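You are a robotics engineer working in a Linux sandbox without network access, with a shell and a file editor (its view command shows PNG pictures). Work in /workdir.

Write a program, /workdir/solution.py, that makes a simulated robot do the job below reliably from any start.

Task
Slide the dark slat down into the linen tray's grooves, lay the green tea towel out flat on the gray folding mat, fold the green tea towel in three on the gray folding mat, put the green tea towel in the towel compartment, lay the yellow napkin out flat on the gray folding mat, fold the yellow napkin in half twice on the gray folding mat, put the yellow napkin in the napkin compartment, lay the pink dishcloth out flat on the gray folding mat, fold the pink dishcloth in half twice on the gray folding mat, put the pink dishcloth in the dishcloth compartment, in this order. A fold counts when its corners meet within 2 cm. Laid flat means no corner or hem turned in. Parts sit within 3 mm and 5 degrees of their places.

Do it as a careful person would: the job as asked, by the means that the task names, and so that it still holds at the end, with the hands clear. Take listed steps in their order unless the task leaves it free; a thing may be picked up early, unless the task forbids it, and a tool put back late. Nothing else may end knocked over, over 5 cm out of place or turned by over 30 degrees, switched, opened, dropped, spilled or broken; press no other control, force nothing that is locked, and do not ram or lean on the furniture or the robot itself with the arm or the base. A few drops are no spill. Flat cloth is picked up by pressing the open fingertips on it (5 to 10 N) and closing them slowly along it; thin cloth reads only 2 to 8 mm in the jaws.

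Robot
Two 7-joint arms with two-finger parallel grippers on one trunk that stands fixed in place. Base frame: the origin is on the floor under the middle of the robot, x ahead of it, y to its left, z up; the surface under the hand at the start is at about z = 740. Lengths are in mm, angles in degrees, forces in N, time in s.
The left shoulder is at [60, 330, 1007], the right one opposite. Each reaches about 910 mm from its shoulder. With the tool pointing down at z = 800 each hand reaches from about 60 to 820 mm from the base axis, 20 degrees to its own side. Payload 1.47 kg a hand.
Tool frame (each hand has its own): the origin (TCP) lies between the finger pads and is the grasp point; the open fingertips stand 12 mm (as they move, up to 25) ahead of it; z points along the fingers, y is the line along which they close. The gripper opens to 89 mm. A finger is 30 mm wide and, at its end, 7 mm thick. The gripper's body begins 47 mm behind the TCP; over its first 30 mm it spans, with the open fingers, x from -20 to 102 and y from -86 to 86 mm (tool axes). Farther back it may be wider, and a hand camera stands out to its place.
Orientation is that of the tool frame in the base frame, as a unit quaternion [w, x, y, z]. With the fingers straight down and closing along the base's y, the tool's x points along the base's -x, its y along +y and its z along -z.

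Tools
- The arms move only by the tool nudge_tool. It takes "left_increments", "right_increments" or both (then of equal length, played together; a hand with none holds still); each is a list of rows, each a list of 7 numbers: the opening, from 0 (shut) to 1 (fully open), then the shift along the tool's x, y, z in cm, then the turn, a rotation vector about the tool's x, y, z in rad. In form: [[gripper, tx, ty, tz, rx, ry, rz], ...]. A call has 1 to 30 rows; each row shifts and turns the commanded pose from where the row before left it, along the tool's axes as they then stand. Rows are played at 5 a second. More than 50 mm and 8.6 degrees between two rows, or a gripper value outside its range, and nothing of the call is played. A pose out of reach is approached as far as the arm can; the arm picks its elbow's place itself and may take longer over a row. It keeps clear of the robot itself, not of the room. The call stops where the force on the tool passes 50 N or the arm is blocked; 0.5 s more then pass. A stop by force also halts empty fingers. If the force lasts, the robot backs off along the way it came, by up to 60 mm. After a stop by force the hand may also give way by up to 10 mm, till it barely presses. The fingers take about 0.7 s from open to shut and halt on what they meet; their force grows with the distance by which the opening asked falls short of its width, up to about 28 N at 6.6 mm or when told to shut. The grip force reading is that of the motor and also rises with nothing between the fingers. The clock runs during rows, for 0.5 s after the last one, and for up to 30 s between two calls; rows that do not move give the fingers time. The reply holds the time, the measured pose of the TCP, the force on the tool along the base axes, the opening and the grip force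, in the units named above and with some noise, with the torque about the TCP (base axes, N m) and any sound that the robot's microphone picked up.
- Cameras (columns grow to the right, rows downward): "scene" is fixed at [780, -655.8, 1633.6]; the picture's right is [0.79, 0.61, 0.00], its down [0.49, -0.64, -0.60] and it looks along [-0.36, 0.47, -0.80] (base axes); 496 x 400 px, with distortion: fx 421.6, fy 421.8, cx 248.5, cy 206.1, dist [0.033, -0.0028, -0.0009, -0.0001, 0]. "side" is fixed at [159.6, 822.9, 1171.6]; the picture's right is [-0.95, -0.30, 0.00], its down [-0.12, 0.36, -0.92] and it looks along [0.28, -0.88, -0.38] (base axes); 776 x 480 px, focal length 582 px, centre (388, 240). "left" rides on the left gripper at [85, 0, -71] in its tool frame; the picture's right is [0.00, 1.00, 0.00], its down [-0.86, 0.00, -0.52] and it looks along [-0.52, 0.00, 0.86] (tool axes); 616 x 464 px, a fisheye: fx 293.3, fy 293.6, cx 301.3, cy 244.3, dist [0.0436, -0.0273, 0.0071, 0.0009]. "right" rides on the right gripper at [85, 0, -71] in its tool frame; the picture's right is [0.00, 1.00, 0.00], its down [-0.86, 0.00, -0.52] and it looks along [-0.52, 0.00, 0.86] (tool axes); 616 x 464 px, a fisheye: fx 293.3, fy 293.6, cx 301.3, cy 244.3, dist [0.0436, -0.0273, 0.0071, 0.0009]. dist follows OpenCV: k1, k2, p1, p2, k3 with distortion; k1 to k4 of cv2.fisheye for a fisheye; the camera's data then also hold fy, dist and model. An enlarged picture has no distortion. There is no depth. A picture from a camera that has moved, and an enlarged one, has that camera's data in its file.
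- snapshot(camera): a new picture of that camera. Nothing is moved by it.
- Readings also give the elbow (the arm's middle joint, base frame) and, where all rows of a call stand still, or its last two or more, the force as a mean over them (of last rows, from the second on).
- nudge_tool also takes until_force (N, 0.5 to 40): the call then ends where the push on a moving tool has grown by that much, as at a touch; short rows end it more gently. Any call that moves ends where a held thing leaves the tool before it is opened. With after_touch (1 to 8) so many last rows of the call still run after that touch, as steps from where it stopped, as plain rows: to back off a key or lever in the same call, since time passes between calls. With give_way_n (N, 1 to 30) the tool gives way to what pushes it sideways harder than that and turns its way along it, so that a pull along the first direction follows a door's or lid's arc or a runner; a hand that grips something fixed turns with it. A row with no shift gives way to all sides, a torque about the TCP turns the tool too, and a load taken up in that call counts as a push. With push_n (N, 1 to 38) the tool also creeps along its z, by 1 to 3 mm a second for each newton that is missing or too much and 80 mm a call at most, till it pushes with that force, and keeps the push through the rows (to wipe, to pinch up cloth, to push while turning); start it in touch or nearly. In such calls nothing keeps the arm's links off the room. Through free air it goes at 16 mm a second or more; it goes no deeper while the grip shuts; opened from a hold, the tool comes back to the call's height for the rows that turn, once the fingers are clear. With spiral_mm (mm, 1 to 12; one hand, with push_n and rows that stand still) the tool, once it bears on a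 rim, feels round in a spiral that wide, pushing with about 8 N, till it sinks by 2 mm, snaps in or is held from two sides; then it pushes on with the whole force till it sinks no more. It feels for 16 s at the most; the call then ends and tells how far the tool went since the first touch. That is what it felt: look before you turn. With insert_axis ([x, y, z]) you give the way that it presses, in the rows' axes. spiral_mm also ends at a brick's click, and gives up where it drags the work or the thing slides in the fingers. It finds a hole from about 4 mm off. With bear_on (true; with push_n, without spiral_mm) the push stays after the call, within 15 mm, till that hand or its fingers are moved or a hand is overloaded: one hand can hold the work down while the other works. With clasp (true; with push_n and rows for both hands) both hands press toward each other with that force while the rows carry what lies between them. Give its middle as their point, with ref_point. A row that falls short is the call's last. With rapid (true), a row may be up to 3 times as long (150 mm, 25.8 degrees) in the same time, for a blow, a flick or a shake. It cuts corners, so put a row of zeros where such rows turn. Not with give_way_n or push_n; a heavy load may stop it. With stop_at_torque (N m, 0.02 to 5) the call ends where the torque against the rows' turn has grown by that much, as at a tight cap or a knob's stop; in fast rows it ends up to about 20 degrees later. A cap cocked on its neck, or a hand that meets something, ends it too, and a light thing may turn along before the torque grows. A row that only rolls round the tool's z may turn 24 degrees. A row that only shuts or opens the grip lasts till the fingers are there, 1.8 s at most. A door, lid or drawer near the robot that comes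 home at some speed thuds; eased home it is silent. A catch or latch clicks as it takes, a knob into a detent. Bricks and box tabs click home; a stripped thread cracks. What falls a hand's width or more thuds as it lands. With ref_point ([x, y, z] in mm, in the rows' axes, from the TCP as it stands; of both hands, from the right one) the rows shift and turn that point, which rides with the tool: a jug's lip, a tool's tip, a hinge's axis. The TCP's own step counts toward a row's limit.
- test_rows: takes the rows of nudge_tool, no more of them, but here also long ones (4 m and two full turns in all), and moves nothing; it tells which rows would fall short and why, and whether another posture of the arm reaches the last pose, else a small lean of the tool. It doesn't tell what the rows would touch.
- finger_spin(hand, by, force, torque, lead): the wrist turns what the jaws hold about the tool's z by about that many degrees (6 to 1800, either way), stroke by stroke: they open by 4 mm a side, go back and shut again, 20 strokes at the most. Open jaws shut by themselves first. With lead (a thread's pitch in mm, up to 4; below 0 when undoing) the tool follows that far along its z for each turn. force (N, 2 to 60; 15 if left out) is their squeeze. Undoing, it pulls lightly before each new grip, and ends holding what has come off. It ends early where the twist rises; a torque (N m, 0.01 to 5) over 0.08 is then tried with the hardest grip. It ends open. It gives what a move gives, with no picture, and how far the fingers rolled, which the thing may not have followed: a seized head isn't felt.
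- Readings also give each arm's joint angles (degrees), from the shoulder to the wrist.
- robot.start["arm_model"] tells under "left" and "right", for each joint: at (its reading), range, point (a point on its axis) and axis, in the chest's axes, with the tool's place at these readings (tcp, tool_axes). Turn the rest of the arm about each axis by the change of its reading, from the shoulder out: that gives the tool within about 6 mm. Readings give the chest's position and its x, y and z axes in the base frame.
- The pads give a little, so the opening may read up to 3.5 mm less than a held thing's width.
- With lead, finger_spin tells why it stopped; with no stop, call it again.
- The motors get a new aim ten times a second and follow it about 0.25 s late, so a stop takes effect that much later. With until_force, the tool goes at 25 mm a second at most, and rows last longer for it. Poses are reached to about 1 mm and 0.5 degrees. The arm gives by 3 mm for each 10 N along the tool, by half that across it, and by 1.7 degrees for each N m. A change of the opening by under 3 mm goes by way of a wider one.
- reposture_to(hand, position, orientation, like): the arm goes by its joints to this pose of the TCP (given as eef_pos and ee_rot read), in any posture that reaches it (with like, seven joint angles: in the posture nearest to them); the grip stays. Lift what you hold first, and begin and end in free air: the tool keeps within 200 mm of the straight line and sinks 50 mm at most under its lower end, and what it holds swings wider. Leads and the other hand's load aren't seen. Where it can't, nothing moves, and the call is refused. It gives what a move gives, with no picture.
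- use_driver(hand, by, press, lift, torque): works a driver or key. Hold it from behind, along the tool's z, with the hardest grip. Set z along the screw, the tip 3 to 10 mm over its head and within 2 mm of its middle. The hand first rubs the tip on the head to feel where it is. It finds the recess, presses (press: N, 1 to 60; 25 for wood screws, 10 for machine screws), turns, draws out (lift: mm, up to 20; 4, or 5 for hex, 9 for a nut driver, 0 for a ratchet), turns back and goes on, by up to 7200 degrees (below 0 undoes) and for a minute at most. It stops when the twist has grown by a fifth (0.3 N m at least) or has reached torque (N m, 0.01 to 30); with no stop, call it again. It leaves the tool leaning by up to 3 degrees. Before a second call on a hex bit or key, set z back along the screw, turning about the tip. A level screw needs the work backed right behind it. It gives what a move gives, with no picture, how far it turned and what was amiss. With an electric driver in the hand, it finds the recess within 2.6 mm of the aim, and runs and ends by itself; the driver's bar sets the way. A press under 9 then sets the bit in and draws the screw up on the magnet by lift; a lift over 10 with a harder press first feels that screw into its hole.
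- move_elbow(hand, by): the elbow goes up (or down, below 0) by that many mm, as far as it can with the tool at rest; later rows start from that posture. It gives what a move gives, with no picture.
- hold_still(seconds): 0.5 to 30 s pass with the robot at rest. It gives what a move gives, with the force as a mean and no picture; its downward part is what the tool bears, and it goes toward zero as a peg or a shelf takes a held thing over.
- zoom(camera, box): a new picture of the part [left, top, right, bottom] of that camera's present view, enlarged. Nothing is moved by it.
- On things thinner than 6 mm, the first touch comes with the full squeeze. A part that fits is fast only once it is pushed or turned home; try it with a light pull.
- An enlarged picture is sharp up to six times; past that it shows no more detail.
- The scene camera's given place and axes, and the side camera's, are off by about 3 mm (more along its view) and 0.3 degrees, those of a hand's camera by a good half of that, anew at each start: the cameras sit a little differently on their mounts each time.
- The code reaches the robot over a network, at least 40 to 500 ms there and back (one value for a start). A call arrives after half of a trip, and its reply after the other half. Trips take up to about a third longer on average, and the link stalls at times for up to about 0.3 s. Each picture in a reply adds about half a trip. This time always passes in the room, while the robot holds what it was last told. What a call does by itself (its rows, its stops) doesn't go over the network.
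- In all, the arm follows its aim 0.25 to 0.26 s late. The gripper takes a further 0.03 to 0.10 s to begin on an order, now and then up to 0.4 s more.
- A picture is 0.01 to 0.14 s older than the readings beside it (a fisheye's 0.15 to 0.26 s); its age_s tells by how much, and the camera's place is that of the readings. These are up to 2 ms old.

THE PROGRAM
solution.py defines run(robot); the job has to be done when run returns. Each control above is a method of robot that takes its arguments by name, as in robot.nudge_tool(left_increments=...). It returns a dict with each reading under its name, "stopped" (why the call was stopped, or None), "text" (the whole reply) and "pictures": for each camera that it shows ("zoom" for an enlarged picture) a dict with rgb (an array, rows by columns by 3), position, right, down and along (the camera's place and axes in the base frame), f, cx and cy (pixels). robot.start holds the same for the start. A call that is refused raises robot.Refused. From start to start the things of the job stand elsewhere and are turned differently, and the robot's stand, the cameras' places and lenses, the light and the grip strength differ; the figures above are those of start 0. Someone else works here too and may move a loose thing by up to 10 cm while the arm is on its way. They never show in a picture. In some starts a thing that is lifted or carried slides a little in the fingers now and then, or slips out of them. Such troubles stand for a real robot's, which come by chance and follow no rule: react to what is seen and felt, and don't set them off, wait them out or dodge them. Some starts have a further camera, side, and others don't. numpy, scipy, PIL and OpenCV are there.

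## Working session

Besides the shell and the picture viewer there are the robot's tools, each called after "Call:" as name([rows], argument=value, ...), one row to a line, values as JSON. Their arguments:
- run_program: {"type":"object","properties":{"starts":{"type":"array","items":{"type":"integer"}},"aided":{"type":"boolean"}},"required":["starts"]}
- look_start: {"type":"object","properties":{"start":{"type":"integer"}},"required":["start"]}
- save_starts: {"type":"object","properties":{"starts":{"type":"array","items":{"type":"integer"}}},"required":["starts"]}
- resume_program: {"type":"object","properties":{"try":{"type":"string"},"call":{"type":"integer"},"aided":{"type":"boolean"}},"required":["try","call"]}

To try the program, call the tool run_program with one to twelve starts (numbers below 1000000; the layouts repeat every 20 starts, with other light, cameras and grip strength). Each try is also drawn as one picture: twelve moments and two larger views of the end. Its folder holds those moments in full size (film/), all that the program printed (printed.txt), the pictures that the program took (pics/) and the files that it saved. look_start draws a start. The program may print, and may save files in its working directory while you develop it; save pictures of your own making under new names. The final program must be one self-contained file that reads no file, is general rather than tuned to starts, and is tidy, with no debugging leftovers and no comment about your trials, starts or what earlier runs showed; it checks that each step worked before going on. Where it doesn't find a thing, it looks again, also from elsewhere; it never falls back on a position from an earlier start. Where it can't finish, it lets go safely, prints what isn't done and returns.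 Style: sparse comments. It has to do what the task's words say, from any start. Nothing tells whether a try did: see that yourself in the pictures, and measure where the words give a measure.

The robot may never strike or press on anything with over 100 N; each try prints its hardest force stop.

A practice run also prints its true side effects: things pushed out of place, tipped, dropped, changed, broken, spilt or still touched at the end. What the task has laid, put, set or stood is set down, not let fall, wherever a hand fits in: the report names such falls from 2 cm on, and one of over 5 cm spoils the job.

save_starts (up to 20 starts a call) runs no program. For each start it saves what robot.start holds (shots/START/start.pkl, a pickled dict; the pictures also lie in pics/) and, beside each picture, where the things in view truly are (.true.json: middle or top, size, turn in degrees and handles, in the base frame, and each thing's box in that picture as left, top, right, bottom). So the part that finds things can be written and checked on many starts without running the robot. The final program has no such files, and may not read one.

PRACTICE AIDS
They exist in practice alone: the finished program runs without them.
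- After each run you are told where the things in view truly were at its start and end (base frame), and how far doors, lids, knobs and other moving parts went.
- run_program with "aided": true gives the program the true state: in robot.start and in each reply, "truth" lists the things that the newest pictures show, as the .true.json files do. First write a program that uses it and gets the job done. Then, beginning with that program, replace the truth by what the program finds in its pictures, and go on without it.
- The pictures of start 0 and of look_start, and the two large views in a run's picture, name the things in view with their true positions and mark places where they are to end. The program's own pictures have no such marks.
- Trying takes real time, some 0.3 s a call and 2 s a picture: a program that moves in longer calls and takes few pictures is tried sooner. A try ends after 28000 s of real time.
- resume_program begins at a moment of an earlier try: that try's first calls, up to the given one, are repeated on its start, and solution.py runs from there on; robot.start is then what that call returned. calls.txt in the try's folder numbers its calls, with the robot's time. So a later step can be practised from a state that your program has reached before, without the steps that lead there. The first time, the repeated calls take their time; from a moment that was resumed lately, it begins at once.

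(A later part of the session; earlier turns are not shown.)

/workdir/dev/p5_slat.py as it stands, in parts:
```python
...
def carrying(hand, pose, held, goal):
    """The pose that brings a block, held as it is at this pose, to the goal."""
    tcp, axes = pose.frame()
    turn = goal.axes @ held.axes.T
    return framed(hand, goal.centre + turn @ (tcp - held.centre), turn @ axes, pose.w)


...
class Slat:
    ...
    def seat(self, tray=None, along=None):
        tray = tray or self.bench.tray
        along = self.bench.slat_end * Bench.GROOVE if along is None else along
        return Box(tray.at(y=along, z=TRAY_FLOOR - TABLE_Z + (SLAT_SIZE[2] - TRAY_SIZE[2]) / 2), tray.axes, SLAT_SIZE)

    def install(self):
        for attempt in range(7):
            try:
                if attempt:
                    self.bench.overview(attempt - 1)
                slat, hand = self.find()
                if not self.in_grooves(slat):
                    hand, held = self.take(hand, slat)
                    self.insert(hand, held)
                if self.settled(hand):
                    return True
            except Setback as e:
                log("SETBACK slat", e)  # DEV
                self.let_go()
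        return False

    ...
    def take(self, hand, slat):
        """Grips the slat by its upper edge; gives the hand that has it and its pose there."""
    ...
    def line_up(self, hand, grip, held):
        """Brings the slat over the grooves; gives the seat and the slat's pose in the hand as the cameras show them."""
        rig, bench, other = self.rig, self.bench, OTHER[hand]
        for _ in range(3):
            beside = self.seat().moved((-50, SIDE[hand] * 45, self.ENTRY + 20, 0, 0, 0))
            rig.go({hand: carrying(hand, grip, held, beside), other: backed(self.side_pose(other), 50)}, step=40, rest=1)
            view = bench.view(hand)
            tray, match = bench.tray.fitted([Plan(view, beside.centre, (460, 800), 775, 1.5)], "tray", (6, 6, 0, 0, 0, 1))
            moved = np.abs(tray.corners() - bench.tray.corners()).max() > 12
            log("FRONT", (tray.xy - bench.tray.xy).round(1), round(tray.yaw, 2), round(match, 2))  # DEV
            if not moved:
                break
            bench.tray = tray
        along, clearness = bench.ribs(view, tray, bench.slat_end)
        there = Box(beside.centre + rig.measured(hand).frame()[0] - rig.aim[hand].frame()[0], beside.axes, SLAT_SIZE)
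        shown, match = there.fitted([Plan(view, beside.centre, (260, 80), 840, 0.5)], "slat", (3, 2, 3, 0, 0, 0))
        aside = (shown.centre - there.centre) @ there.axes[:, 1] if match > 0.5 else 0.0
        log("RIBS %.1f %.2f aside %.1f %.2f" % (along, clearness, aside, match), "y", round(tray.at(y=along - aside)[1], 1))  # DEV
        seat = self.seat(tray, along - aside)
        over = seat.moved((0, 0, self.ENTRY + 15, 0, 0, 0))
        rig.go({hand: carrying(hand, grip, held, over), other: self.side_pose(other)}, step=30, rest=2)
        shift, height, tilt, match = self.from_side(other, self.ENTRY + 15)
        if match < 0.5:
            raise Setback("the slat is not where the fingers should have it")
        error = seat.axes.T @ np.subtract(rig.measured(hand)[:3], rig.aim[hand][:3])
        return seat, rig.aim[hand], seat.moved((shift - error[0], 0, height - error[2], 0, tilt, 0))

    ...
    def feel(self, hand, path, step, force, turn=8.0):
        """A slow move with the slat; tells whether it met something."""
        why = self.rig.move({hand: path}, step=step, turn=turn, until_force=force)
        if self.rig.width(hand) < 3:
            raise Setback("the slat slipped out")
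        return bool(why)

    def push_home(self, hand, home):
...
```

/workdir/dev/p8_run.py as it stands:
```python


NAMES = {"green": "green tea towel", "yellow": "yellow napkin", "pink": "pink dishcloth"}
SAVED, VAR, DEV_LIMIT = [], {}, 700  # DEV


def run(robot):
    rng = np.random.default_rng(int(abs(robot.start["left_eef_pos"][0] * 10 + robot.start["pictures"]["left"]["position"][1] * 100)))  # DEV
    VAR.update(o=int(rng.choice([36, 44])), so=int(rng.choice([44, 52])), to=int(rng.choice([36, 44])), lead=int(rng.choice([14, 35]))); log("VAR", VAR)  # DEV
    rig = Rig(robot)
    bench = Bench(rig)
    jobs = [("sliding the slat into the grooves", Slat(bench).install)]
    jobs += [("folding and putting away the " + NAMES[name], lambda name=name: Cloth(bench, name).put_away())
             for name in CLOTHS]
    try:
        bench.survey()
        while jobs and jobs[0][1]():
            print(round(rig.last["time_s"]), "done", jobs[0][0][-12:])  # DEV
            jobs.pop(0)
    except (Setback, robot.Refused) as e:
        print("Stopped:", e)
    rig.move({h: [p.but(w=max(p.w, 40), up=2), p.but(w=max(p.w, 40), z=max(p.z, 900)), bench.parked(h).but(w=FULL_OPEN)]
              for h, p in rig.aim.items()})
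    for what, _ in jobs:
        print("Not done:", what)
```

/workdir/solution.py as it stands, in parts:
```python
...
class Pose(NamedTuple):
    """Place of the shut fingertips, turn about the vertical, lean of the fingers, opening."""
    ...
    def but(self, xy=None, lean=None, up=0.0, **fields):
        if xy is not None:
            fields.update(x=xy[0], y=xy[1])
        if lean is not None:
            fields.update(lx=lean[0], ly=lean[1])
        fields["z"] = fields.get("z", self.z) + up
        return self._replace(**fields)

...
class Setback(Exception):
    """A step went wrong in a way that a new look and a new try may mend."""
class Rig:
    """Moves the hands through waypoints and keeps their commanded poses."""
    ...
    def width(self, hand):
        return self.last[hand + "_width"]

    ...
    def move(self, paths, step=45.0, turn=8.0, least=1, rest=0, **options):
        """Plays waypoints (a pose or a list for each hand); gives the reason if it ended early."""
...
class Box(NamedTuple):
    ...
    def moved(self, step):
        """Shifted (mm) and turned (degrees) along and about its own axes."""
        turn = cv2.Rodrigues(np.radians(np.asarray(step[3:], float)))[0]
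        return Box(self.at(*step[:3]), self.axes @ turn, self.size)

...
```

```bash
cd /workdir; python3 - <<'EOF'
p='dev/p5_slat.py'; s=open(p).read()
s=s.replace('''                    hand, held = self.take(hand, slat)
''','''                    hand, held = self.take(hand, slat)
                    if VAR.get("drop"):  # DEV
                        p = self.rig.aim[hand]; g = carrying(hand, p, held, self.seat().moved((-50, -45, 56, 0, 0, 0)))  # DEV
                        g = Pose(*(np.array(p) + VAR.pop("drop") * (np.array(g) - p))); self.rig.move({hand: [g, g.but(w=20), g.but(w=20), g.but(w=20, up=30), g.but(up=30)]}, rest=3)  # DEV
''')
s=s.replace('''step=40, rest=1)
            view = bench.view(hand)
''','''step=40, rest=1)
            self.check(hand)
            view = bench.view(hand)
''')
s=s.replace('''        if self.rig.width(hand) < 3:
            raise Setback("the slat slipped out")
        return bool(why)
''','''        self.check(hand)
        return bool(why)

    def check(self, hand):
        if self.rig.width(hand) < 3:
            raise Setback("the slat slipped out")
''')
open(p,'w').write(s)
p='dev/p8_run.py'; s=open(p).read()
s=s.replace('SAVED, VAR, DEV_LIMIT = [], {}, 700','SAVED, VAR, DEV_LIMIT = [], {}, 0')
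s=s.replace('''    rig = Rig(robot)
''','''    VAR["drop"] = float(rng.uniform(0.1, 1)) * (rng.random() < 0.6); print(VAR["drop"])  # DEV
    rig = Rig(robot)
''')
open(p,'w').write(s)
EOF
cat > dev/build.sh <<'EOF'
#!/bin/bash
cd /workdir; cat dev/p[0-9]_*.py > solution.py; python3 -m py_compile solution.py && wc -l solution.py
EOF
chmod +x dev/build.sh; dev/build.sh
```

```text
1548 solution.py
```

Call:
run_program(starts=[20,21,22,23,24,25,26,27,28,29])

```text
start 20: the program ran to its end; ended at 137 s after 84 calls; force stops 0; side effects: none; picture: runs/013_start20/film.png
truly, at the start (base frame, mm): dark slat middle [469.0, -489.0, 773.0], turned -6.0 degrees; green tea towel middle [374.0, -418.0, 758.0]; gray folding mat top [401.0, -70.0, 743.0], turned -90.0 degrees; towel compartment top [652.0, -314.0, 746.0], turned -90.0 degrees; yellow napkin middle [387.0, 293.0, 759.0]; napkin compartment top [652.0, -53.0, 746.0], turned -90.0 degrees; pink dishcloth middle [540.0, 346.0, 756.0]; dishcloth compartment top [652.0, 131.0, 746.0], turned -90.0 degrees; linen tray middle [652.0, -130.0, 761.0], turned -90.0 degrees; slat stand middle [469.0, -489.0, 751.0], turned -6.0 degrees
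truly, at the end (base frame, mm): dark slat middle [645.0, 41.0, 771.0], turned -89.0 degrees; green tea towel middle [374.0, -418.0, 758.0]; gray folding mat top [401.0, -70.0, 743.0], turned -90.0 degrees; towel compartment top [649.0, -313.0, 746.0], turned -89.0 degrees; yellow napkin middle [387.0, 293.0, 759.0]; napkin compartment top [645.0, -52.0, 746.0], turned -89.0 degrees; pink dishcloth middle [540.0, 346.0, 756.0]; dishcloth compartment top [643.0, 132.0, 746.0], turned -89.0 degrees; slat stand middle [469.0, -489.0, 751.0], turned -6.0 degrees; linen tray middle [646.0, -129.0, 761.0], turned -89.0 degrees
0.5842239275628792
129 done  the grooves
Not done: folding and putting away the green tea towel
Not done: folding and putting away the yellow napkin
Not done: folding and putting away the pink dishcloth

start 21: the program ran to its end; ended at 61 s after 42 calls; force stops 0; side effects: none; picture: runs/013_start21/film.png
truly, at the start (base frame, mm): dark slat middle [500.0, -452.0, 773.0], turned 17.0 degrees; green tea towel middle [374.0, -418.0, 758.0]; gray folding mat top [401.0, -70.0, 743.0], turned -90.0 degrees; towel compartment top [652.0, -314.0, 746.0], turned -90.0 degrees; yellow napkin middle [387.0, 293.0, 759.0]; napkin compartment top [652.0, -53.0, 746.0], turned -90.0 degrees; pink dishcloth middle [540.0, 346.0, 756.0]; dishcloth compartment top [652.0, 131.0, 746.0], turned -90.0 degrees; linen tray middle [652.0, -130.0, 761.0], turned -90.0 degrees; slat stand middle [500.0, -452.0, 751.0], turned 17.0 degrees
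truly, at the end (base frame, mm): dark slat middle [654.0, 39.0, 771.0], turned 90.0 degrees; green tea towel middle [374.0, -418.0, 758.0]; gray folding mat top [401.0, -70.0, 743.0], turned -90.0 degrees; towel compartment top [653.0, -313.0, 746.0], turned -90.0 degrees; yellow napkin middle [387.0, 293.0, 759.0]; napkin compartment top [654.0, -52.0, 746.0], turned -90.0 degrees; pink dishcloth middle [540.0, 346.0, 756.0]; dishcloth compartment top [655.0, 132.0, 746.0], turned -90.0 degrees; slat stand middle [500.0, -452.0, 751.0], turned 17.0 degrees; linen tray middle [654.0, -129.0, 761.0], turned -90.0 degrees
0.0
52 done  the grooves
Not done: folding and putting away the green tea towel
Not done: folding and putting away the yellow napkin
Not done: folding and putting away the pink dishcloth

start 22: the program ran to its end; ended at 154 s after 96 calls; force stops 0; side effects: none; picture: runs/013_start22/film.png
truly, at the start (base frame, mm): dark slat middle [499.0, -445.0, 773.0], turned -2.0 degrees; green tea towel middle [374.0, -418.0, 758.0]; gray folding mat top [401.0, -70.0, 743.0], turned -90.0 degrees; towel compartment top [652.0, -314.0, 746.0], turned -90.0 degrees; yellow napkin middle [387.0, 293.0, 759.0]; napkin compartment top [652.0, -53.0, 746.0], turned -90.0 degrees; pink dishcloth middle [540.0, 346.0, 756.0]; dishcloth compartment top [652.0, 131.0, 746.0], turned -90.0 degrees; linen tray middle [652.0, -130.0, 761.0], turned -90.0 degrees; slat stand middle [499.0, -445.0, 751.0], turned -2.0 degrees
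truly, at the end (base frame, mm): dark slat middle [532.0, -371.0, 769.0], turned 2.0 degrees; green tea towel middle [374.0, -418.0, 758.0]; gray folding mat top [401.0, -70.0, 743.0], turned -90.0 degrees; towel compartment top [647.0, -314.0, 746.0], turned -90.0 degrees; yellow napkin middle [387.0, 293.0, 759.0]; napkin compartment top [649.0, -53.0, 746.0], turned -90.0 degrees; pink dishcloth middle [540.0, 346.0, 756.0]; dishcloth compartment top [651.0, 131.0, 746.0], turned -90.0 degrees; slat stand middle [498.0, -444.0, 751.0], turned 1.0 degrees; linen tray middle [649.0, -130.0, 761.0], turned -90.0 degrees
0.12915489100764452
Not done: sliding the slat into the grooves
Not done: folding and putting away the green tea towel
Not done: folding and putting away the yellow napkin
Not done: folding and putting away the pink dishcloth

start 23: the program ran to its end; ended at 156 s after 108 calls; force stops 0; side effects: linen tray was pushed out of place; picture: runs/013_start23/film.png
truly, at the start (base frame, mm): dark slat middle [469.0, -459.0, 773.0], turned 10.0 degrees; green tea towel middle [374.0, -418.0, 758.0]; gray folding mat top [401.0, -70.0, 743.0], turned -90.0 degrees; towel compartment top [652.0, -314.0, 746.0], turned -90.0 degrees; yellow napkin middle [387.0, 293.0, 759.0]; napkin compartment top [652.0, -53.0, 746.0], turned -90.0 degrees; pink dishcloth middle [540.0, 346.0, 756.0]; dishcloth compartment top [652.0, 131.0, 746.0], turned -90.0 degrees; linen tray middle [652.0, -130.0, 761.0], turned -90.0 degrees; slat stand middle [469.0, -459.0, 751.0], turned 10.0 degrees
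truly, at the end (base frame, mm): dark slat middle [598.0, -119.0, 744.0], turned -2.0 degrees; green tea towel middle [374.0, -418.0, 758.0]; gray folding mat top [401.0, -70.0, 743.0], turned -90.0 degrees; towel compartment top [753.0, -290.0, 746.0], turned -81.0 degrees; yellow napkin middle [387.0, 293.0, 759.0]; napkin compartment top [714.0, -32.0, 746.0], turned -81.0 degrees; pink dishcloth middle [540.0, 346.0, 756.0]; dishcloth compartment top [686.0, 149.0, 746.0], turned -81.0 degrees; slat stand middle [468.0, -459.0, 751.0], turned 10.0 degrees
0.7037951235607037
Not done: sliding the slat into the grooves
Not done: folding and putting away the green tea towel
Not done: folding and putting away the yellow napkin
Not done: folding and putting away the pink dishcloth

start 24: the program ran to its end; ended at 229 s after 170 calls; force stops 0; side effects: none; picture: runs/013_start24/film.png
truly, at the start (base frame, mm): dark slat middle [481.0, -468.0, 773.0], turned -5.0 degrees; green tea towel middle [374.0, -418.0, 758.0]; gray folding mat top [401.0, -70.0, 743.0], turned -90.0 degrees; towel compartment top [652.0, -314.0, 746.0], turned -90.0 degrees; yellow napkin middle [387.0, 293.0, 759.0]; napkin compartment top [652.0, -53.0, 746.0], turned -90.0 degrees; pink dishcloth middle [540.0, 346.0, 756.0]; dishcloth compartment top [652.0, 131.0, 746.0], turned -90.0 degrees; linen tray middle [652.0, -130.0, 761.0], turned -90.0 degrees; slat stand middle [481.0, -468.0, 751.0], turned -5.0 degrees
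truly, at the end (base frame, mm): dark slat middle [642.0, 38.0, 771.0], turned 90.0 degrees; green tea towel middle [374.0, -418.0, 758.0]; gray folding mat top [401.0, -70.0, 743.0], turned -90.0 degrees; towel compartment top [642.0, -315.0, 746.0], turned -90.0 degrees; yellow napkin middle [387.0, 293.0, 759.0]; napkin compartment top [642.0, -54.0, 746.0], turned -90.0 degrees; pink dishcloth middle [540.0, 346.0, 756.0]; dishcloth compartment top [642.0, 130.0, 746.0], turned -90.0 degrees; slat stand middle [479.0, -468.0, 751.0], turned -5.0 degrees; linen tray middle [642.0, -131.0, 761.0], turned -90.0 degrees
0.6765412542462195
221 done  the grooves
Not done: folding and putting away the green tea towel
Not done: folding and putting away the yellow napkin
Not done: folding and putting away the pink dishcloth

start 25: the program ran to its end; ended at 57 s after 34 calls; force stops 0; side effects: none; picture: runs/013_start25/film.png
truly, at the start (base frame, mm): dark slat middle [477.0, -496.0, 773.0], turned -18.0 degrees; green tea towel middle [374.0, -418.0, 758.0]; gray folding mat top [401.0, -70.0, 743.0], turned -90.0 degrees; towel compartment top [652.0, -314.0, 746.0], turned -90.0 degrees; yellow napkin middle [387.0, 293.0, 759.0]; napkin compartment top [652.0, -53.0, 746.0], turned -90.0 degrees; pink dishcloth middle [540.0, 346.0, 756.0]; dishcloth compartment top [652.0, 131.0, 746.0], turned -90.0 degrees; linen tray middle [652.0, -130.0, 761.0], turned -90.0 degrees; slat stand middle [477.0, -496.0, 751.0], turned -18.0 degrees
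truly, at the end (base frame, mm): dark slat middle [653.0, 39.0, 771.0], turned 90.0 degrees; green tea towel middle [374.0, -418.0, 758.0]; gray folding mat top [401.0, -70.0, 743.0], turned -90.0 degrees; towel compartment top [652.0, -314.0, 746.0], turned -90.0 degrees; yellow napkin middle [387.0, 293.0, 759.0]; napkin compartment top [652.0, -53.0, 746.0], turned -90.0 degrees; pink dishcloth middle [540.0, 346.0, 756.0]; dishcloth compartment top [652.0, 131.0, 746.0], turned -90.0 degrees; slat stand middle [479.0, -496.0, 751.0], turned -19.0 degrees; linen tray middle [652.0, -130.0, 761.0], turned -90.0 degrees
0.0
48 done  the grooves
Not done: folding and putting away the green tea towel
Not done: folding and putting away the yellow napkin
Not done: folding and putting away the pink dishcloth

start 26: the program ran to its end; ended at 157 s after 97 calls; force stops 1, the hardest at 50 N; side effects: none; picture: runs/013_start26/film.png
truly, at the start (base frame, mm): dark slat middle [486.0, -482.0, 773.0], turned 18.0 degrees; green tea towel middle [374.0, -418.0, 758.0]; gray folding mat top [401.0, -70.0, 743.0], turned -90.0 degrees; towel compartment top [652.0, -314.0, 746.0], turned -90.0 degrees; yellow napkin middle [387.0, 293.0, 759.0]; napkin compartment top [652.0, -53.0, 746.0], turned -90.0 degrees; pink dishcloth middle [540.0, 346.0, 756.0]; dishcloth compartment top [652.0, 131.0, 746.0], turned -90.0 degrees; linen tray middle [652.0, -130.0, 761.0], turned -90.0 degrees; slat stand middle [486.0, -482.0, 751.0], turned 18.0 degrees
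truly, at the end (base frame, mm): dark slat middle [522.0, -335.0, 747.0], turned -90.0 degrees; green tea towel middle [374.0, -418.0, 758.0]; gray folding mat top [401.0, -70.0, 743.0], turned -90.0 degrees; towel compartment top [653.0, -314.0, 746.0], turned -90.0 degrees; yellow napkin middle [387.0, 293.0, 759.0]; napkin compartment top [653.0, -53.0, 746.0], turned -90.0 degrees; pink dishcloth middle [540.0, 346.0, 756.0]; dishcloth compartment top [652.0, 131.0, 746.0], turned -90.0 degrees; slat stand middle [485.0, -482.0, 751.0], turned 19.0 degrees; linen tray middle [653.0, -130.0, 761.0], turned -90.0 degrees
0.3843474403128285
Not done: sliding the slat into the grooves
Not done: folding and putting away the green tea towel
Not done: folding and putting away the yellow napkin
Not done: folding and putting away the pink dishcloth

start 27: the program ran to its end; ended at 89 s after 50 calls; force stops 0; side effects: none; picture: runs/013_start27/film.png
truly, at the start (base frame, mm): dark slat middle [476.0, -466.0, 773.0], turned -8.0 degrees; green tea towel middle [374.0, -418.0, 758.0]; gray folding mat top [401.0, -70.0, 743.0], turned -90.0 degrees; towel compartment top [652.0, -314.0, 746.0], turned -90.0 degrees; yellow napkin middle [387.0, 293.0, 759.0]; napkin compartment top [652.0, -53.0, 746.0], turned -90.0 degrees; pink dishcloth middle [540.0, 346.0, 756.0]; dishcloth compartment top [652.0, 131.0, 746.0], turned -90.0 degrees; linen tray middle [652.0, -130.0, 761.0], turned -90.0 degrees; slat stand middle [476.0, -466.0, 751.0], turned -8.0 degrees
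truly, at the end (base frame, mm): dark slat middle [652.0, 40.0, 771.0], turned 90.0 degrees; green tea towel middle [374.0, -418.0, 758.0]; gray folding mat top [401.0, -70.0, 743.0], turned -90.0 degrees; towel compartment top [652.0, -314.0, 746.0], turned -90.0 degrees; yellow napkin middle [387.0, 293.0, 759.0]; napkin compartment top [652.0, -53.0, 746.0], turned -90.0 degrees; pink dishcloth middle [540.0, 346.0, 756.0]; dishcloth compartment top [652.0, 131.0, 746.0], turned -90.0 degrees; slat stand middle [478.0, -466.0, 751.0], turned -8.0 degrees; linen tray middle [652.0, -130.0, 761.0], turned -90.0 degrees
0.3195175137219861
79 done  the grooves
Not done: folding and putting away the green tea towel
Not done: folding and putting away the yellow napkin
Not done: folding and putting away the pink dishcloth

start 28: the program ran to its end; ended at 203 s after 137 calls; force stops 0; side effects: none; picture: runs/013_start28/film.png
truly, at the start (base frame, mm): dark slat middle [491.0, -445.0, 773.0], turned -8.0 degrees; green tea towel middle [374.0, -418.0, 758.0]; gray folding mat top [401.0, -70.0, 743.0], turned -90.0 degrees; towel compartment top [652.0, -314.0, 746.0], turned -90.0 degrees; yellow napkin middle [387.0, 293.0, 759.0]; napkin compartment top [652.0, -53.0, 746.0], turned -90.0 degrees; pink dishcloth middle [540.0, 346.0, 756.0]; dishcloth compartment top [652.0, 131.0, 746.0], turned -90.0 degrees; linen tray middle [652.0, -130.0, 761.0], turned -90.0 degrees; slat stand middle [491.0, -445.0, 751.0], turned -8.0 degrees
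truly, at the end (base frame, mm): dark slat middle [652.0, 39.0, 771.0], turned -90.0 degrees; green tea towel middle [374.0, -418.0, 758.0]; gray folding mat top [401.0, -70.0, 743.0], turned -90.0 degrees; towel compartment top [652.0, -314.0, 746.0], turned -90.0 degrees; yellow napkin middle [387.0, 293.0, 759.0]; napkin compartment top [652.0, -53.0, 746.0], turned -90.0 degrees; pink dishcloth middle [540.0, 346.0, 756.0]; dishcloth compartment top [652.0, 131.0, 746.0], turned -90.0 degrees; slat stand middle [491.0, -445.0, 751.0], turned -8.0 degrees; linen tray middle [652.0, -130.0, 761.0], turned -90.0 degrees
0.5790673100513827
195 done  the grooves
Not done: folding and putting away the green tea towel
Not done: folding and putting away the yellow napkin
Not done: folding and putting away the pink dishcloth

start 29: the program ran to its end; ended at 237 s after 133 calls; force stops 0; side effects: linen tray was pushed out of place; picture: runs/013_start29/film.png
truly, at the start (base frame, mm): dark slat middle [457.0, -454.0, 773.0], turned 0.0 degrees; green tea towel middle [374.0, -418.0, 758.0]; gray folding mat top [401.0, -70.0, 743.0], turned -90.0 degrees; towel compartment top [652.0, -314.0, 746.0], turned -90.0 degrees; yellow napkin middle [387.0, 293.0, 759.0]; napkin compartment top [652.0, -53.0, 746.0], turned -90.0 degrees; pink dishcloth middle [540.0, 346.0, 756.0]; dishcloth compartment top [652.0, 131.0, 746.0], turned -90.0 degrees; slat stand middle [457.0, -454.0, 751.0], turned 0.0 degrees; linen tray middle [652.0, -130.0, 761.0], turned -90.0 degrees
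truly, at the end (base frame, mm): dark slat middle [646.0, -33.0, 744.0], turned 67.0 degrees; green tea towel middle [374.0, -418.0, 758.0]; gray folding mat top [401.0, -70.0, 743.0], turned -90.0 degrees; towel compartment top [854.0, -351.0, 746.0], turned -90.0 degrees; yellow napkin middle [387.0, 293.0, 759.0]; napkin compartment top [854.0, -90.0, 746.0], turned -90.0 degrees; pink dishcloth middle [540.0, 346.0, 756.0]; dishcloth compartment top [854.0, 94.0, 746.0], turned -90.0 degrees; slat stand middle [457.0, -454.0, 751.0], turned 1.0 degrees
0.7229281639999006
Not done: sliding the slat into the grooves
Not done: folding and putting away the green tea towel
Not done: folding and putting away the yellow napkin
Not done: folding and putting away the pink dishcloth
```

```bash
cd /workdir; for s in 21 25 27 20 24 28; do echo == $s; grep -v "^  " runs/013_start$s/log.txt | grep -v "VAR\|LOOK\|STATE\|TRAY" | cut -c1-170; done
```

```text
== 21
SURVEY [ 651.2 -133.6] 0.2 [400.2 -69.9] 0.0 1 18.3 12.5
FIND [ 500.5 -452.1  769.6] 106.4 [-0.01  0.02 -1.  ] 0.85 [np.float64(0.85), np.float64(0.59), np.float64(0.66), np.float64(0.85)]
HOVER [-0.8  0.5] 0.82
GRIP 7.9 [0.21 0.05 0.01]
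FRONT [ 2.2 -1.4] -0.45 0.96
RIBS 174.2 0.24 aside 0.8 0.73 y 38.4
SIDE 2.0 27.4 tilt 9.3 match 0.76 [ 3.5  3.6 -7.5]
BLOCKED [646.   37.8 824.4] [-0.3 -1.1 -0.6] [0.02, 0.06, 0.02]
FRONT [-0.2 -0.6] -0.23 0.96
RIBS 173.5 0.90 aside 0.4 0.91 y 38.8
SIDE -4.7 47.0 tilt 6.9 match 0.88 [ 4.3  3.6 -8.1]
WALL -0.9
HOME 4.9 [0.1 1.6 0.7]
HOME 4.7 [0.7 1.3 0. ]
HOME 4.3 [-4.7 -2.1 10.1]
SIDE -1.3 3.1 tilt 0.1 match 0.89 [ 3.5  3.7 -7.9]
== 25
SURVEY [ 653.8 -128. ] 0.1 [402.3 -67.6] 0.0 1 17.3 13.3
FIND [ 478.2 -498.1  768.9] 71.7 [ 0.    0.01 -1.  ] 0.87 [np.float64(0.87), np.float64(0.6), np.float64(0.67), np.float64(0.87)]
HOVER [-2.2  1.3] 0.85
GRIP 8.1 [-0.3   0.12  0.05]
FRONT [ 1.  -7.1] 0.16 0.96
RIBS 171.5 0.63 aside -2.7 0.92 y 39.1
SIDE -0.5 55.5 tilt 0.3 match 0.79 [ 1.5 -3.  -0.7]
WALL -1.4
HOME 1.7 [0.3 0.4 0.2]
SIDE 0.4 0.8 tilt -0.1 match 0.91 [ 0.8 -3.2 -0.6]
== 27
SURVEY [ 653.3 -128. ] 0.0 [401.3 -68.3] 0.3 1 16.8 12.7
FIND [ 477.9 -466.2  770.3] 82.1 [ 0.   -0.03  1.  ] 0.87 [np.float64(0.87), np.float64(0.6), np.float64(0.67), np.float64(0.67)]
HOVER [-3.2 -1.5] 0.84
GRIP 8.0 [-0.18 -0.03  0.07]
SETBACK slat the slat slipped out
FIND [ 517.5 -310.4  767. ] -68.2 [-0.02  0.01  1.  ] 0.88 [np.float64(0.88), np.float64(0.66), np.float64(0.6), np.float64(0.6)]
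HOVER [-2.1 -2.2] 0.85
GRIP 8.0 [-0.27 -0.05 -0.11]
FRONT [ 1.6 -1.2] 0.0 0.97
RIBS 168.8 0.79 aside -0.2 0.96 y 39.7
SIDE 2.7 50.1 tilt 0.1 match 0.80 [ 0.5 -0.1 -0.8]
WALL -0.6
HOME 1.1 [-0.1 -0.2  0.9]
SIDE 0.3 1.2 tilt -0.0 match 0.90 [ 0.5 -0.1 -1. ]
== 20
SURVEY [ 653.  -129.7] 0.0 [401.3 -67.9] 0.2 1 17.1 13.0
FIND [ 471.1 -487.9  769.8] 84.2 [ 0.01  0.03 -1.  ] 0.86 [np.float64(0.86), np.float64(0.59), np.float64(0.85), np.float64(0.86)]
HOVER [-0.2 -3.1] 0.84
GRIP 8.0 [ 0.14 -0.06  0.02]
SETBACK slat the slat slipped out
FIND [ 502.4 -237.2  766.9] -53.3 [ 0.17  0.96 -0.21] 0.96 [np.float64(0.74), np.float64(0.96), np.float64(0.96), np.float64(0.96)]
GRIP 50.0 [-0.07  0.29  0.28]
GRIP 8.2 [-0.67 -3.18  2.23]
FRONT [ 2.9 -4.2] 1.04 0.98
RIBS 173.0 0.76 aside -0.3 0.98 y 39.3
SIDE -9.2 82.2 tilt 0.7 match 0.51 [  1.  -41.3  -5.6]
BLOCKED [657.5  39.2 783.4] [ 0.2 -0.4 -0.1] [-0.04, -0.03, 0.0]
SETBACK slat a hand could not get to its place
FIND [414.6 -64.4 768.2] -0.8 [ 0.01 -0.01  1.  ] 0.95 [np.float64(0.95), np.float64(0.69), np.float64(0.74), np.float64(0.74)]
HOVER [-1.2  0.1] 0.88
GRIP 7.9 [ 0.09  0.03 -0.16]
FRONT [-5.   5.2] 1.18 0.96
FRONT [ 1.2 -1.3] 0.88 0.96
RIBS 167.0 0.85 aside 0.0 0.96 y 41.0
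SIDE -1.7 50.5 tilt 0.3 match 0.81 [-2.  -6.3 -3.9]
WALL -0.9
HOME 0.6 [-0.8 -0.1  0.9]
SIDE 0.3 0.2 tilt -0.3 match 0.90 [-1.9 -6.2 -3.5]
== 24
SURVEY [ 652.7 -131.5] -0.1 [402.2 -70.1] -0.2 1 18.2 12.6
FIND [ 479.8 -469.1  766.2] 85.0 [-0.   -0.03  1.  ] 0.87 [np.float64(0.87), np.float64(0.59), np.float64(0.67), np.float64(0.87)]
HOVER [1.  2.9] 0.83
GRIP 7.8 [0.05 0.23 0.21]
SETBACK slat the slat slipped out
FIND [ 559.  -163.6  802.6] -31.6 [-0.    0.01  1.  ] 0.93 [np.float64(0.93), np.float64(0.93), np.float64(0.93), np.float64(0.71)]
HOVER [0.4 1.1] 0.9
GRIP 8.0 [0.11 0.05 0.11]
FRONT [ 0.5 -7.4] -0.23 0.95
RIBS 176.5 0.02 aside -1.4 0.93 y 39.0
SIDE 6.7 56.5 tilt 0.1 match 0.79 [-1.  -0.1 -0.8]
BLOCKED [651.4  42.2 798.9] [ 0.5 -0.3 -0.2] [0.01, -0.06, -0.01]
FRONT [ 1.1 -7.2] -0.08 0.96
RIBS 168.0 0.07 aside -0.9 0.95 y 30.2
SIDE 2.2 56.7 tilt -0.1 match 0.76 [ 0.1 -0.1 -0.3]
BLOCKED [652.2  33.6 796.8] [-0.1  0.3 -0.2] [-0.02, -0.03, -0.02]
FRONT [ 1.1 -7.8] -0.26 0.96
RIBS 169.0 0.35 aside -0.5 0.97 y 30.2
SIDE 4.0 45.4 tilt -0.1 match 0.75 [ 0.2 -0.1 -0.1]
BLOCKED [652.7  34.7 805.5] [-0.3 -0.7  0.7] [-0.05, -0.11, 0.0]
FRONT [ 0.5 -6. ] -0.23 0.96
RIBS 166.5 0.05 aside -1.1 0.95 y 30.0
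SIDE 2.2 52.5 tilt 0.2 match 0.74 [-0.6 -0.1  0.4]
BLOCKED [651.7  30.  802.4] [-0.1 -0.3 -0.6] [0.01, 0.0, 0.01]
FRONT [ 1.7 -6.1] -0.15 0.96
RIBS 158.0 0.27 aside -0.7 0.95 y 21.0
SIDE -4.6 54.8 tilt -2.0 match 0.72 [-0. -0. -0.]
WALL 1.3
BLOCKED [659.1  28.2 787.2] [-0.3  0.4  0.7] [-0.03, -0.12, -0.03]
SETBACK slat a hand could not get to its place
FIND [414.7 -71.2 763.1] 0.4 [-0.01 -0.01  1.  ] 0.96 [np.float64(0.96), np.float64(0.69), np.float64(0.76), np.float64(0.76)]
HOVER [-0.7  0.4] 0.9
GRIP 7.9 [ 0.21 -0.15  0.08]
FRONT [-11.6  -7.7] 0.75 0.94
FRONT [ 2.7 -0.5] -0.21 0.96
RIBS 156.0 0.21 aside -1.1 0.92 y 17.3
SIDE 3.5 59.5 tilt 0.9 match 0.71 [0.9 6.2 0.2]
BLOCKED [631.7  20.1 801.3] [ 0.5 -0.6 -0.6] [-0.01, 0.06, -0.03]
FRONT [2.3 0.5] -0.25 0.97
RIBS 156.0 0.00 aside -1.0 0.92 y 18.2
SIDE 1.1 52.6 tilt 0.0 match 0.71 [ 1.8  6.4 -0.6]
BLOCKED [628.7  21.2 801.5] [-0.5  0.4  1.2] [0.0, 0.06, -0.02]
FRONT [2.2 2. ] -0.21 0.98
RIBS 156.0 0.00 aside -0.6 0.70 y 19.4
SIDE -9.0 53.3 tilt -0.5 match 0.71 [ 4.2  6.9 -4.3]
BLOCKED [631.8  23.8 801.5] [0.  0.9 1.5] [0.0, 0.14, -0.04]
FRONT [2.8 0.8] -0.29 0.98
RIBS 156.0 0.00 aside -0.7 0.93 y 18.3
SIDE 0.9 52.6 tilt 0.5 match 0.71 [ 3.3  6.9 -2.1]
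BLOCKED [626.7  19.9 801.7] [-0.2  0.6  0.9] [0.01, 0.07, 0.03]
FRONT [2.8 1.4] -0.08 0.98
RIBS 156.0 0.00 aside -0.8 0.91 y 19.0
SIDE -7.7 58.8 tilt 0.5 match 0.69 [ 6.6  7.5 -8. ]
BLOCKED [630.6  23.9 788.8] [0.1 0.2 0.9] [-0.01, -0.02, -0.01]
FRONT [3.  1.2] -0.31 0.98
RIBS 156.0 0.00 aside -0.5 0.74 y 18.5
SIDE -0.1 44.4 tilt 8.4 match 0.69 [ 2.1  7.3 -1.2]
BLOCKED [630.9  17.7 799.7] [-0.5  0.2  1.5] [-0.02, 0.03, -0.02]
SETBACK slat the slat does not enter the grooves
FIND [391.6 -67.6 763.5] -0.0 [-0.   -0.01  1.  ] 0.97 [np.float64(0.97), np.float64(0.71), np.float64(0.75), np.float64(0.75)]
HOVER [-1.8 -0.2] 0.88
GRIP 8.1 [-0.08 -0.07  0.01]
FRONT [ 2.1 -0.2] 0.14 0.95
RIBS 175.0 0.11 aside -1.1 0.92 y 36.6
SIDE 2.3 52.6 tilt 0.6 match 0.81 [ 0.6  6.2 -1.3]
WALL -0.9
HOME 3.4 [ 0.6 -0.4  1. ]
SIDE -0.1 1.1 tilt -0.1 match 0.91 [ 1.   6.2 -0.4]
== 28
SURVEY [ 650.5 -127.8] -0.1 [400.2 -66.1] -0.0 1 17.5 12.5
FIND [ 491.6 -444.7  767.4] 81.8 [ 0.01 -0.03  1.  ] 0.87 [np.float64(0.87), np.float64(0.59), np.float64(0.68), np.float64(0.68)]
HOVER [ 1.6 -1.4] 0.82
GRIP 8.0 [-0.13 -0.13 -0.17]
SETBACK slat the slat slipped out
FIND [ 521.2 -215.1  768.7] -51.3 [ 0.22  0.94 -0.28] 0.96 [np.float64(0.75), np.float64(0.96), np.float64(0.96), np.float64(0.96)]
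GRIP 49.4 [-0.05 -0.18 -0.11]
SETBACK slat stopped in row 1 (right hand): the held thing left the tool; the commanded pose is now the measured one
FIND [ 493.9 -208.   762.4] -51.6 [ 0.16  0.97 -0.18] 0.96 [np.float64(0.74), np.float64(0.96), np.float64(0.96), np.float64(0.96)]
GRIP 50.3 [-1.34 -0.75  3.89]
GRIP 8.1 [-0.3  -2.12  1.78]
FRONT [ 4.  -2.4] 0.36 0.98
RIBS 172.8 0.81 aside 2.2 0.93 y 40.3
SIDE -28.7 92.0 tilt 0.3 match 0.49 [  5.  -47.5  -9.2]
SETBACK slat the slat is not where the fingers should have it
FIND [396.  -62.8 764.4] -0.2 [ 0.01 -0.    1.  ] 0.96 [np.float64(0.96), np.float64(0.71), np.float64(0.76), np.float64(0.76)]
HOVER [-1.7 -0.8] 0.9
GRIP 8.0 [ 0.13 -0.06  0.  ]
FRONT [ 4.8 -4.2] -0.0 0.96
RIBS 170.8 0.10 aside 0.6 0.96 y 38.1
SIDE 0.4 54.3 tilt 0.2 match 0.79 [ 2.1 -2.7 -3. ]
BLOCKED [651.5  34.9 806.3] [-0.2  0.6  1.8] [0.01, -0.08, -0.02]
FRONT [ 5.3 -4.4] 0.08 0.97
RIBS 170.5 0.42 aside 1.0 0.96 y 37.3
SIDE 0.4 50.8 tilt 0.1 match 0.78 [ 2.9 -2.2 -3.5]
BLOCKED [650.4  35.3 806.2] [0.  0.5 1.8] [-0.01, -0.13, -0.01]
FRONT [ 4.9 -3.2] -0.02 0.97
RIBS 176.8 0.42 aside 1.0 0.95 y 44.7
SIDE -10.0 19.7 tilt 12.9 match 0.87 [ 2.7 -2.3 -3.1]
BLOCKED [658.4  43.2 832.6] [-0.8 -0.2  0.8] [-0.03, -0.03, 0.01]
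SETBACK slat a hand could not get to its place
SETBACK slat the slat is not in sight
FIND [378.6 -66.2 763.5] -0.5 [ 0. -0.  1.] 0.95 [np.float64(0.95), np.float64(0.71), np.float64(0.73), np.float64(0.74)]
HOVER [ 1.8 -0.4] 0.88
GRIP 8.0 [ 0.17  0.01 -0.25]
FRONT [ 4.9 -5.5] 0.0 0.96
RIBS 172.5 0.14 aside 0.2 0.95 y 39.0
SIDE 4.2 50.9 tilt 0.3 match 0.82 [ 2.6 -2.1 -2.7]
WALL -0.3
HOME 2.3 [0.8 0.8 0.3]
SIDE -0.4 0.6 tilt 0.3 match 0.90 [ 2.6 -3.2 -2. ]
```

```bash
cd /workdir; for s in 22 23 26 29; do echo == $s; grep -v "^  " runs/013_start$s/log.txt | grep -v "VAR\|LOOK\|STATE\|TRAY" | cut -c1-150; done
```

```text
== 22
SURVEY [ 653.2 -131.8] 0.2 [401.6 -71.2] 0.2 1 17.3 13.2
FIND [ 501.5 -442.9  767.6] 87.9 [-0.    0.03 -1.  ] 0.87 [np.float64(0.87), np.float64(0.59), np.float64(0.67), np.float64(0.87)]
HOVER [-1.6 -1.4] 0.84
GRIP 8.0 [-0.4  -0.07  0.55]
SETBACK slat the slat slipped out
FIND [ 534.5 -368.7  763.2] -84.3 [ 0.05 -0.65  0.76] 0.95 [np.float64(0.81), np.float64(0.79), np.float64(0.95), np.float64(0.95)]
HOVER [-1.8 -2.6] 0.88
SETBACK slat stopped in row 5 (right hand): the force on the tool changed by as much as was asked; the commanded pose now lies on the row's line, as f
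FIND [ 534.3 -368.6  763.1] -84.6 [ 0.05 -0.64  0.76] 0.95 [np.float64(0.81), np.float64(0.68), np.float64(0.95), np.float64(0.95)]
HOVER [-1.8 -2.8] 0.88
SETBACK slat stopped in row 6 (right hand): the force on the tool changed by as much as was asked; the commanded pose now lies on the row's line, as f
FIND [ 534.1 -368.7  763.5] -84.7 [ 0.05  0.64 -0.77] 0.95 [np.float64(0.81), np.float64(0.68), np.float64(0.95), np.float64(0.95)]
HOVER [-1.5 -2.9] 0.89
SETBACK slat stopped in row 6 (right hand): the force on the tool changed by as much as was asked; the commanded pose now lies on the row's line, as f
FIND [ 534.2 -368.7  763.8] -85.1 [ 0.05 -0.63  0.77] 0.95 [np.float64(0.81), np.float64(0.67), np.float64(0.95), np.float64(0.95)]
HOVER [-1.6 -3.2] 0.88
SETBACK slat stopped in row 6 (right hand): the force on the tool changed by as much as was asked; the commanded pose now lies on the row's line, as f
FIND [ 533.6 -368.8  763.5] -85.5 [ 0.04  0.62 -0.78] 0.94 [np.float64(0.81), np.float64(0.66), np.float64(0.94), np.float64(0.95)]
HOVER [-1.8 -2.1] 0.87
SETBACK slat stopped in row 6 (right hand): the force on the tool changed by as much as was asked; the commanded pose now lies on the row's line, as f
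FIND [ 533.3 -368.7  763.5] -85.8 [ 0.05  0.61 -0.79] 0.94 [np.float64(0.81), np.float64(0.66), np.float64(0.94), np.float64(0.94)]
HOVER [-1.6 -2.6] 0.87
SETBACK slat stopped in row 7 (right hand): the force on the tool changed by as much as was asked; the commanded pose now lies on the row's line, as f
== 23
SURVEY [ 651.8 -129.9] -0.1 [400.  -68.2] -0.0 1 17.5 12.7
FIND [ 468.7 -460.3  769.5] 100.2 [ 0.02 -0.03  1.  ] 0.78 [np.float64(0.78), np.float64(0.54), np.float64(0.78), np.float64(0.78)]
HOVER [-1.  1.] 0.84
GRIP 7.9 [0.05 0.08 0.32]
SETBACK slat the slat slipped out
FIND [ 549.7 -134.8  744.9] -46.2 [-0.04 -1.    0.09] 0.95 [np.float64(0.69), np.float64(0.95), np.float64(0.95), np.float64(0.95)]
SETBACK slat stopped in row 1 (right hand): the held thing left the tool; the commanded pose is now the measured one
FIND [ 560.8 -126.6  742.9] -59.1 [-0.03  0.98  0.18] 0.96 [np.float64(0.69), np.float64(0.95), np.float64(0.95), np.float64(0.96)]
GRIP 0.0 [-0.92 -0.34  0.03]
SETBACK slat the fingers missed the slat
FIND [ 559.1 -127.1  744. ] -59.5 [-0.02  0.99 -0.11] 0.96 [np.float64(0.7), np.float64(0.96), np.float64(0.96), np.float64(0.96)]
GRIP 0.4 [-0.23 -0.49  3.93]
SETBACK slat the fingers missed the slat
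FIND [ 575.2 -126.5  742.9] -78.1 [-0.01  0.98  0.22] 0.95 [np.float64(0.68), np.float64(0.95), np.float64(0.95), np.float64(0.95)]
GRIP 0.2 [-0.96 -0.24  0.29]
SETBACK slat the fingers missed the slat
FIND [ 573.3 -126.4  741.7] -78.3 [-0.01  1.   -0.07] 0.95 [np.float64(0.69), np.float64(0.95), np.float64(0.95), np.float64(0.95)]
GRIP 0.1 [-0.47  0.21  3.4 ]
SETBACK slat the fingers missed the slat
FIND [ 592.9 -120.8  747.9] -78.5 [ 0.03  0.88 -0.48] 0.9 [np.float64(0.71), np.float64(0.9), np.float64(0.9), np.float64(0.9)]
GRIP 0.1 [ 0.09 -0.09 -0.09]
SETBACK slat the fingers missed the slat
== 26
SURVEY [ 651.8 -131.8] -0.1 [400.  -70.3] -0.0 1 18.6 13.1
FIND [ 484.9 -481.8  767. ] 108.0 [ 0.01 -0.02  1.  ] 0.8 [np.float64(0.8), np.float64(0.8), np.float64(0.6), np.float64(0.8)]
HOVER [ 0.1 -0. ] 0.82
GRIP 7.8 [0.01 0.02 0.01]
SETBACK slat the slat slipped out
FIND [ 486.4 -341.   742.2] 111.9 [0.03 0.99 0.14] 0.96 [np.float64(0.71), np.float64(0.96), np.float64(0.96), np.float64(0.96)]
GRIP 0.0 [-0.97 -0.1   5.89]
SETBACK slat the fingers missed the slat
FIND [ 505.1 -336.5  742.1] 106.0 [0.04 0.99 0.14] 0.95 [np.float64(0.69), np.float64(0.95), np.float64(0.95), np.float64(0.95)]
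GRIP 0.0 [-1.14 -0.12  5.04]
SETBACK slat the fingers missed the slat
SETBACK slat a hand could not get to its place
FIND [ 520.  -334.5  742.9] -84.4 [-0.04 -0.98  0.19] 0.91 [np.float64(0.72), np.float64(0.91), np.float64(0.91), np.float64(0.91)]
GRIP 0.0 [-0.05 -0.04  0.16]
SETBACK slat the fingers missed the slat
FIND [ 519.8 -334.8  742.9] -84.4 [-0.04  0.98 -0.17] 0.92 [np.float64(0.71), np.float64(0.92), np.float64(0.92), np.float64(0.92)]
GRIP 0.1 [ 0.14 -0.06 -0.09]
SETBACK slat the fingers missed the slat
FIND [ 519.5 -335.1  742.1] -84.5 [-0.04 -0.99  0.17] 0.92 [np.float64(0.71), np.float64(0.92), np.float64(0.92), np.float64(0.92)]
SETBACK slat stopped in row 2 (right hand): the force on the tool passed its limit at 50 N (the readings are from after the stop); the commanded pose 
== 29
SURVEY [ 652.9 -127.7] -0.2 [400.3 -67.7] 0.0 1 17.7 13.5
FIND [ 457.  -455.5  770.2] -89.5 [-0.02  0.05  1.  ] 0.82 [np.float64(0.82), np.float64(0.82), np.float64(0.56), np.float64(0.56)]
HOVER [1.1 2. ] 0.82
GRIP 7.9 [-0.04  0.08  0.11]
SETBACK slat the slat slipped out
FIND [ 520.  -155.5  771.3] -27.1 [ 0.28 -0.95  0.15] 0.96 [np.float64(0.78), np.float64(0.96), np.float64(0.96), np.float64(0.96)]
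GRIP 50.0 [-0.15  0.07  0.18]
GRIP 7.8 [-0.17 -0.45  0.3 ]
SETBACK slat stopped in row 10 (left hand): the held thing left the tool; the commanded pose is now the measured one
FIND [456.4 -68.2 745.2] -5.3 [ 0.   -1.   -0.01] 0.98 [np.float64(0.71), np.float64(0.98), np.float64(0.98), np.float64(0.98)]
GRIP 0.1 [-0.06  0.19  0.37]
SETBACK slat the fingers missed the slat
FIND [ 430.8 -159.6  744.2] -6.2 [-0.  1. -0.] 0.98 [np.float64(0.7), np.float64(0.98), np.float64(0.98), np.float64(0.98)]
GRIP 50.0 [-0.72 -0.03  1.25]
GRIP 7.9 [-0.66 -1.58  1.62]
FRONT [-3.9  5.3] -0.84 0.97
RIBS 163.8 0.83 aside 2.3 0.94 y 39.1
SIDE 268461.6 -2625329.3 tilt -84.2 match 0.00 [ -3.  -70.5  -5.1]
SETBACK slat the slat is not where the fingers should have it
FIND [576.7 634.9 816.8] 1.3 [-0.22  0.92 -0.32] 0.79 [np.float64(0.79), np.float64(0.72), np.float64(0.79), np.float64(0.79)]
GRIP 0.1 [-0.01 -0.05 -0.2 ]
SETBACK slat the fingers missed the slat
FIND [394.9 -69.2 764.7] -0.3 [ 0.01 -0.01  1.  ] 0.95 [np.float64(0.95), np.float64(0.71), np.float64(0.76), np.float64(0.76)]
HOVER [ 0.8 -0.6] 0.88
GRIP 8.2 [0.04 0.1  0.05]
FRONT [ 92.8 -44.8] -13.67 0.73
FRONT [108.2  -1.7] -0.27 1.0
SETBACK slat stopped in row 5 (right hand): the held thing left the tool; the commanded pose is now the measured one
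FIND [644.  -12.4 739.2] 13.4 [0.01 0.98 0.19] 0.95 [np.float64(0.7), np.float64(0.95), np.float64(0.95), np.float64(0.95)]
GRIP 0.1 [-0.33 -0.08  1.64]
SETBACK slat the fingers missed the slat
```

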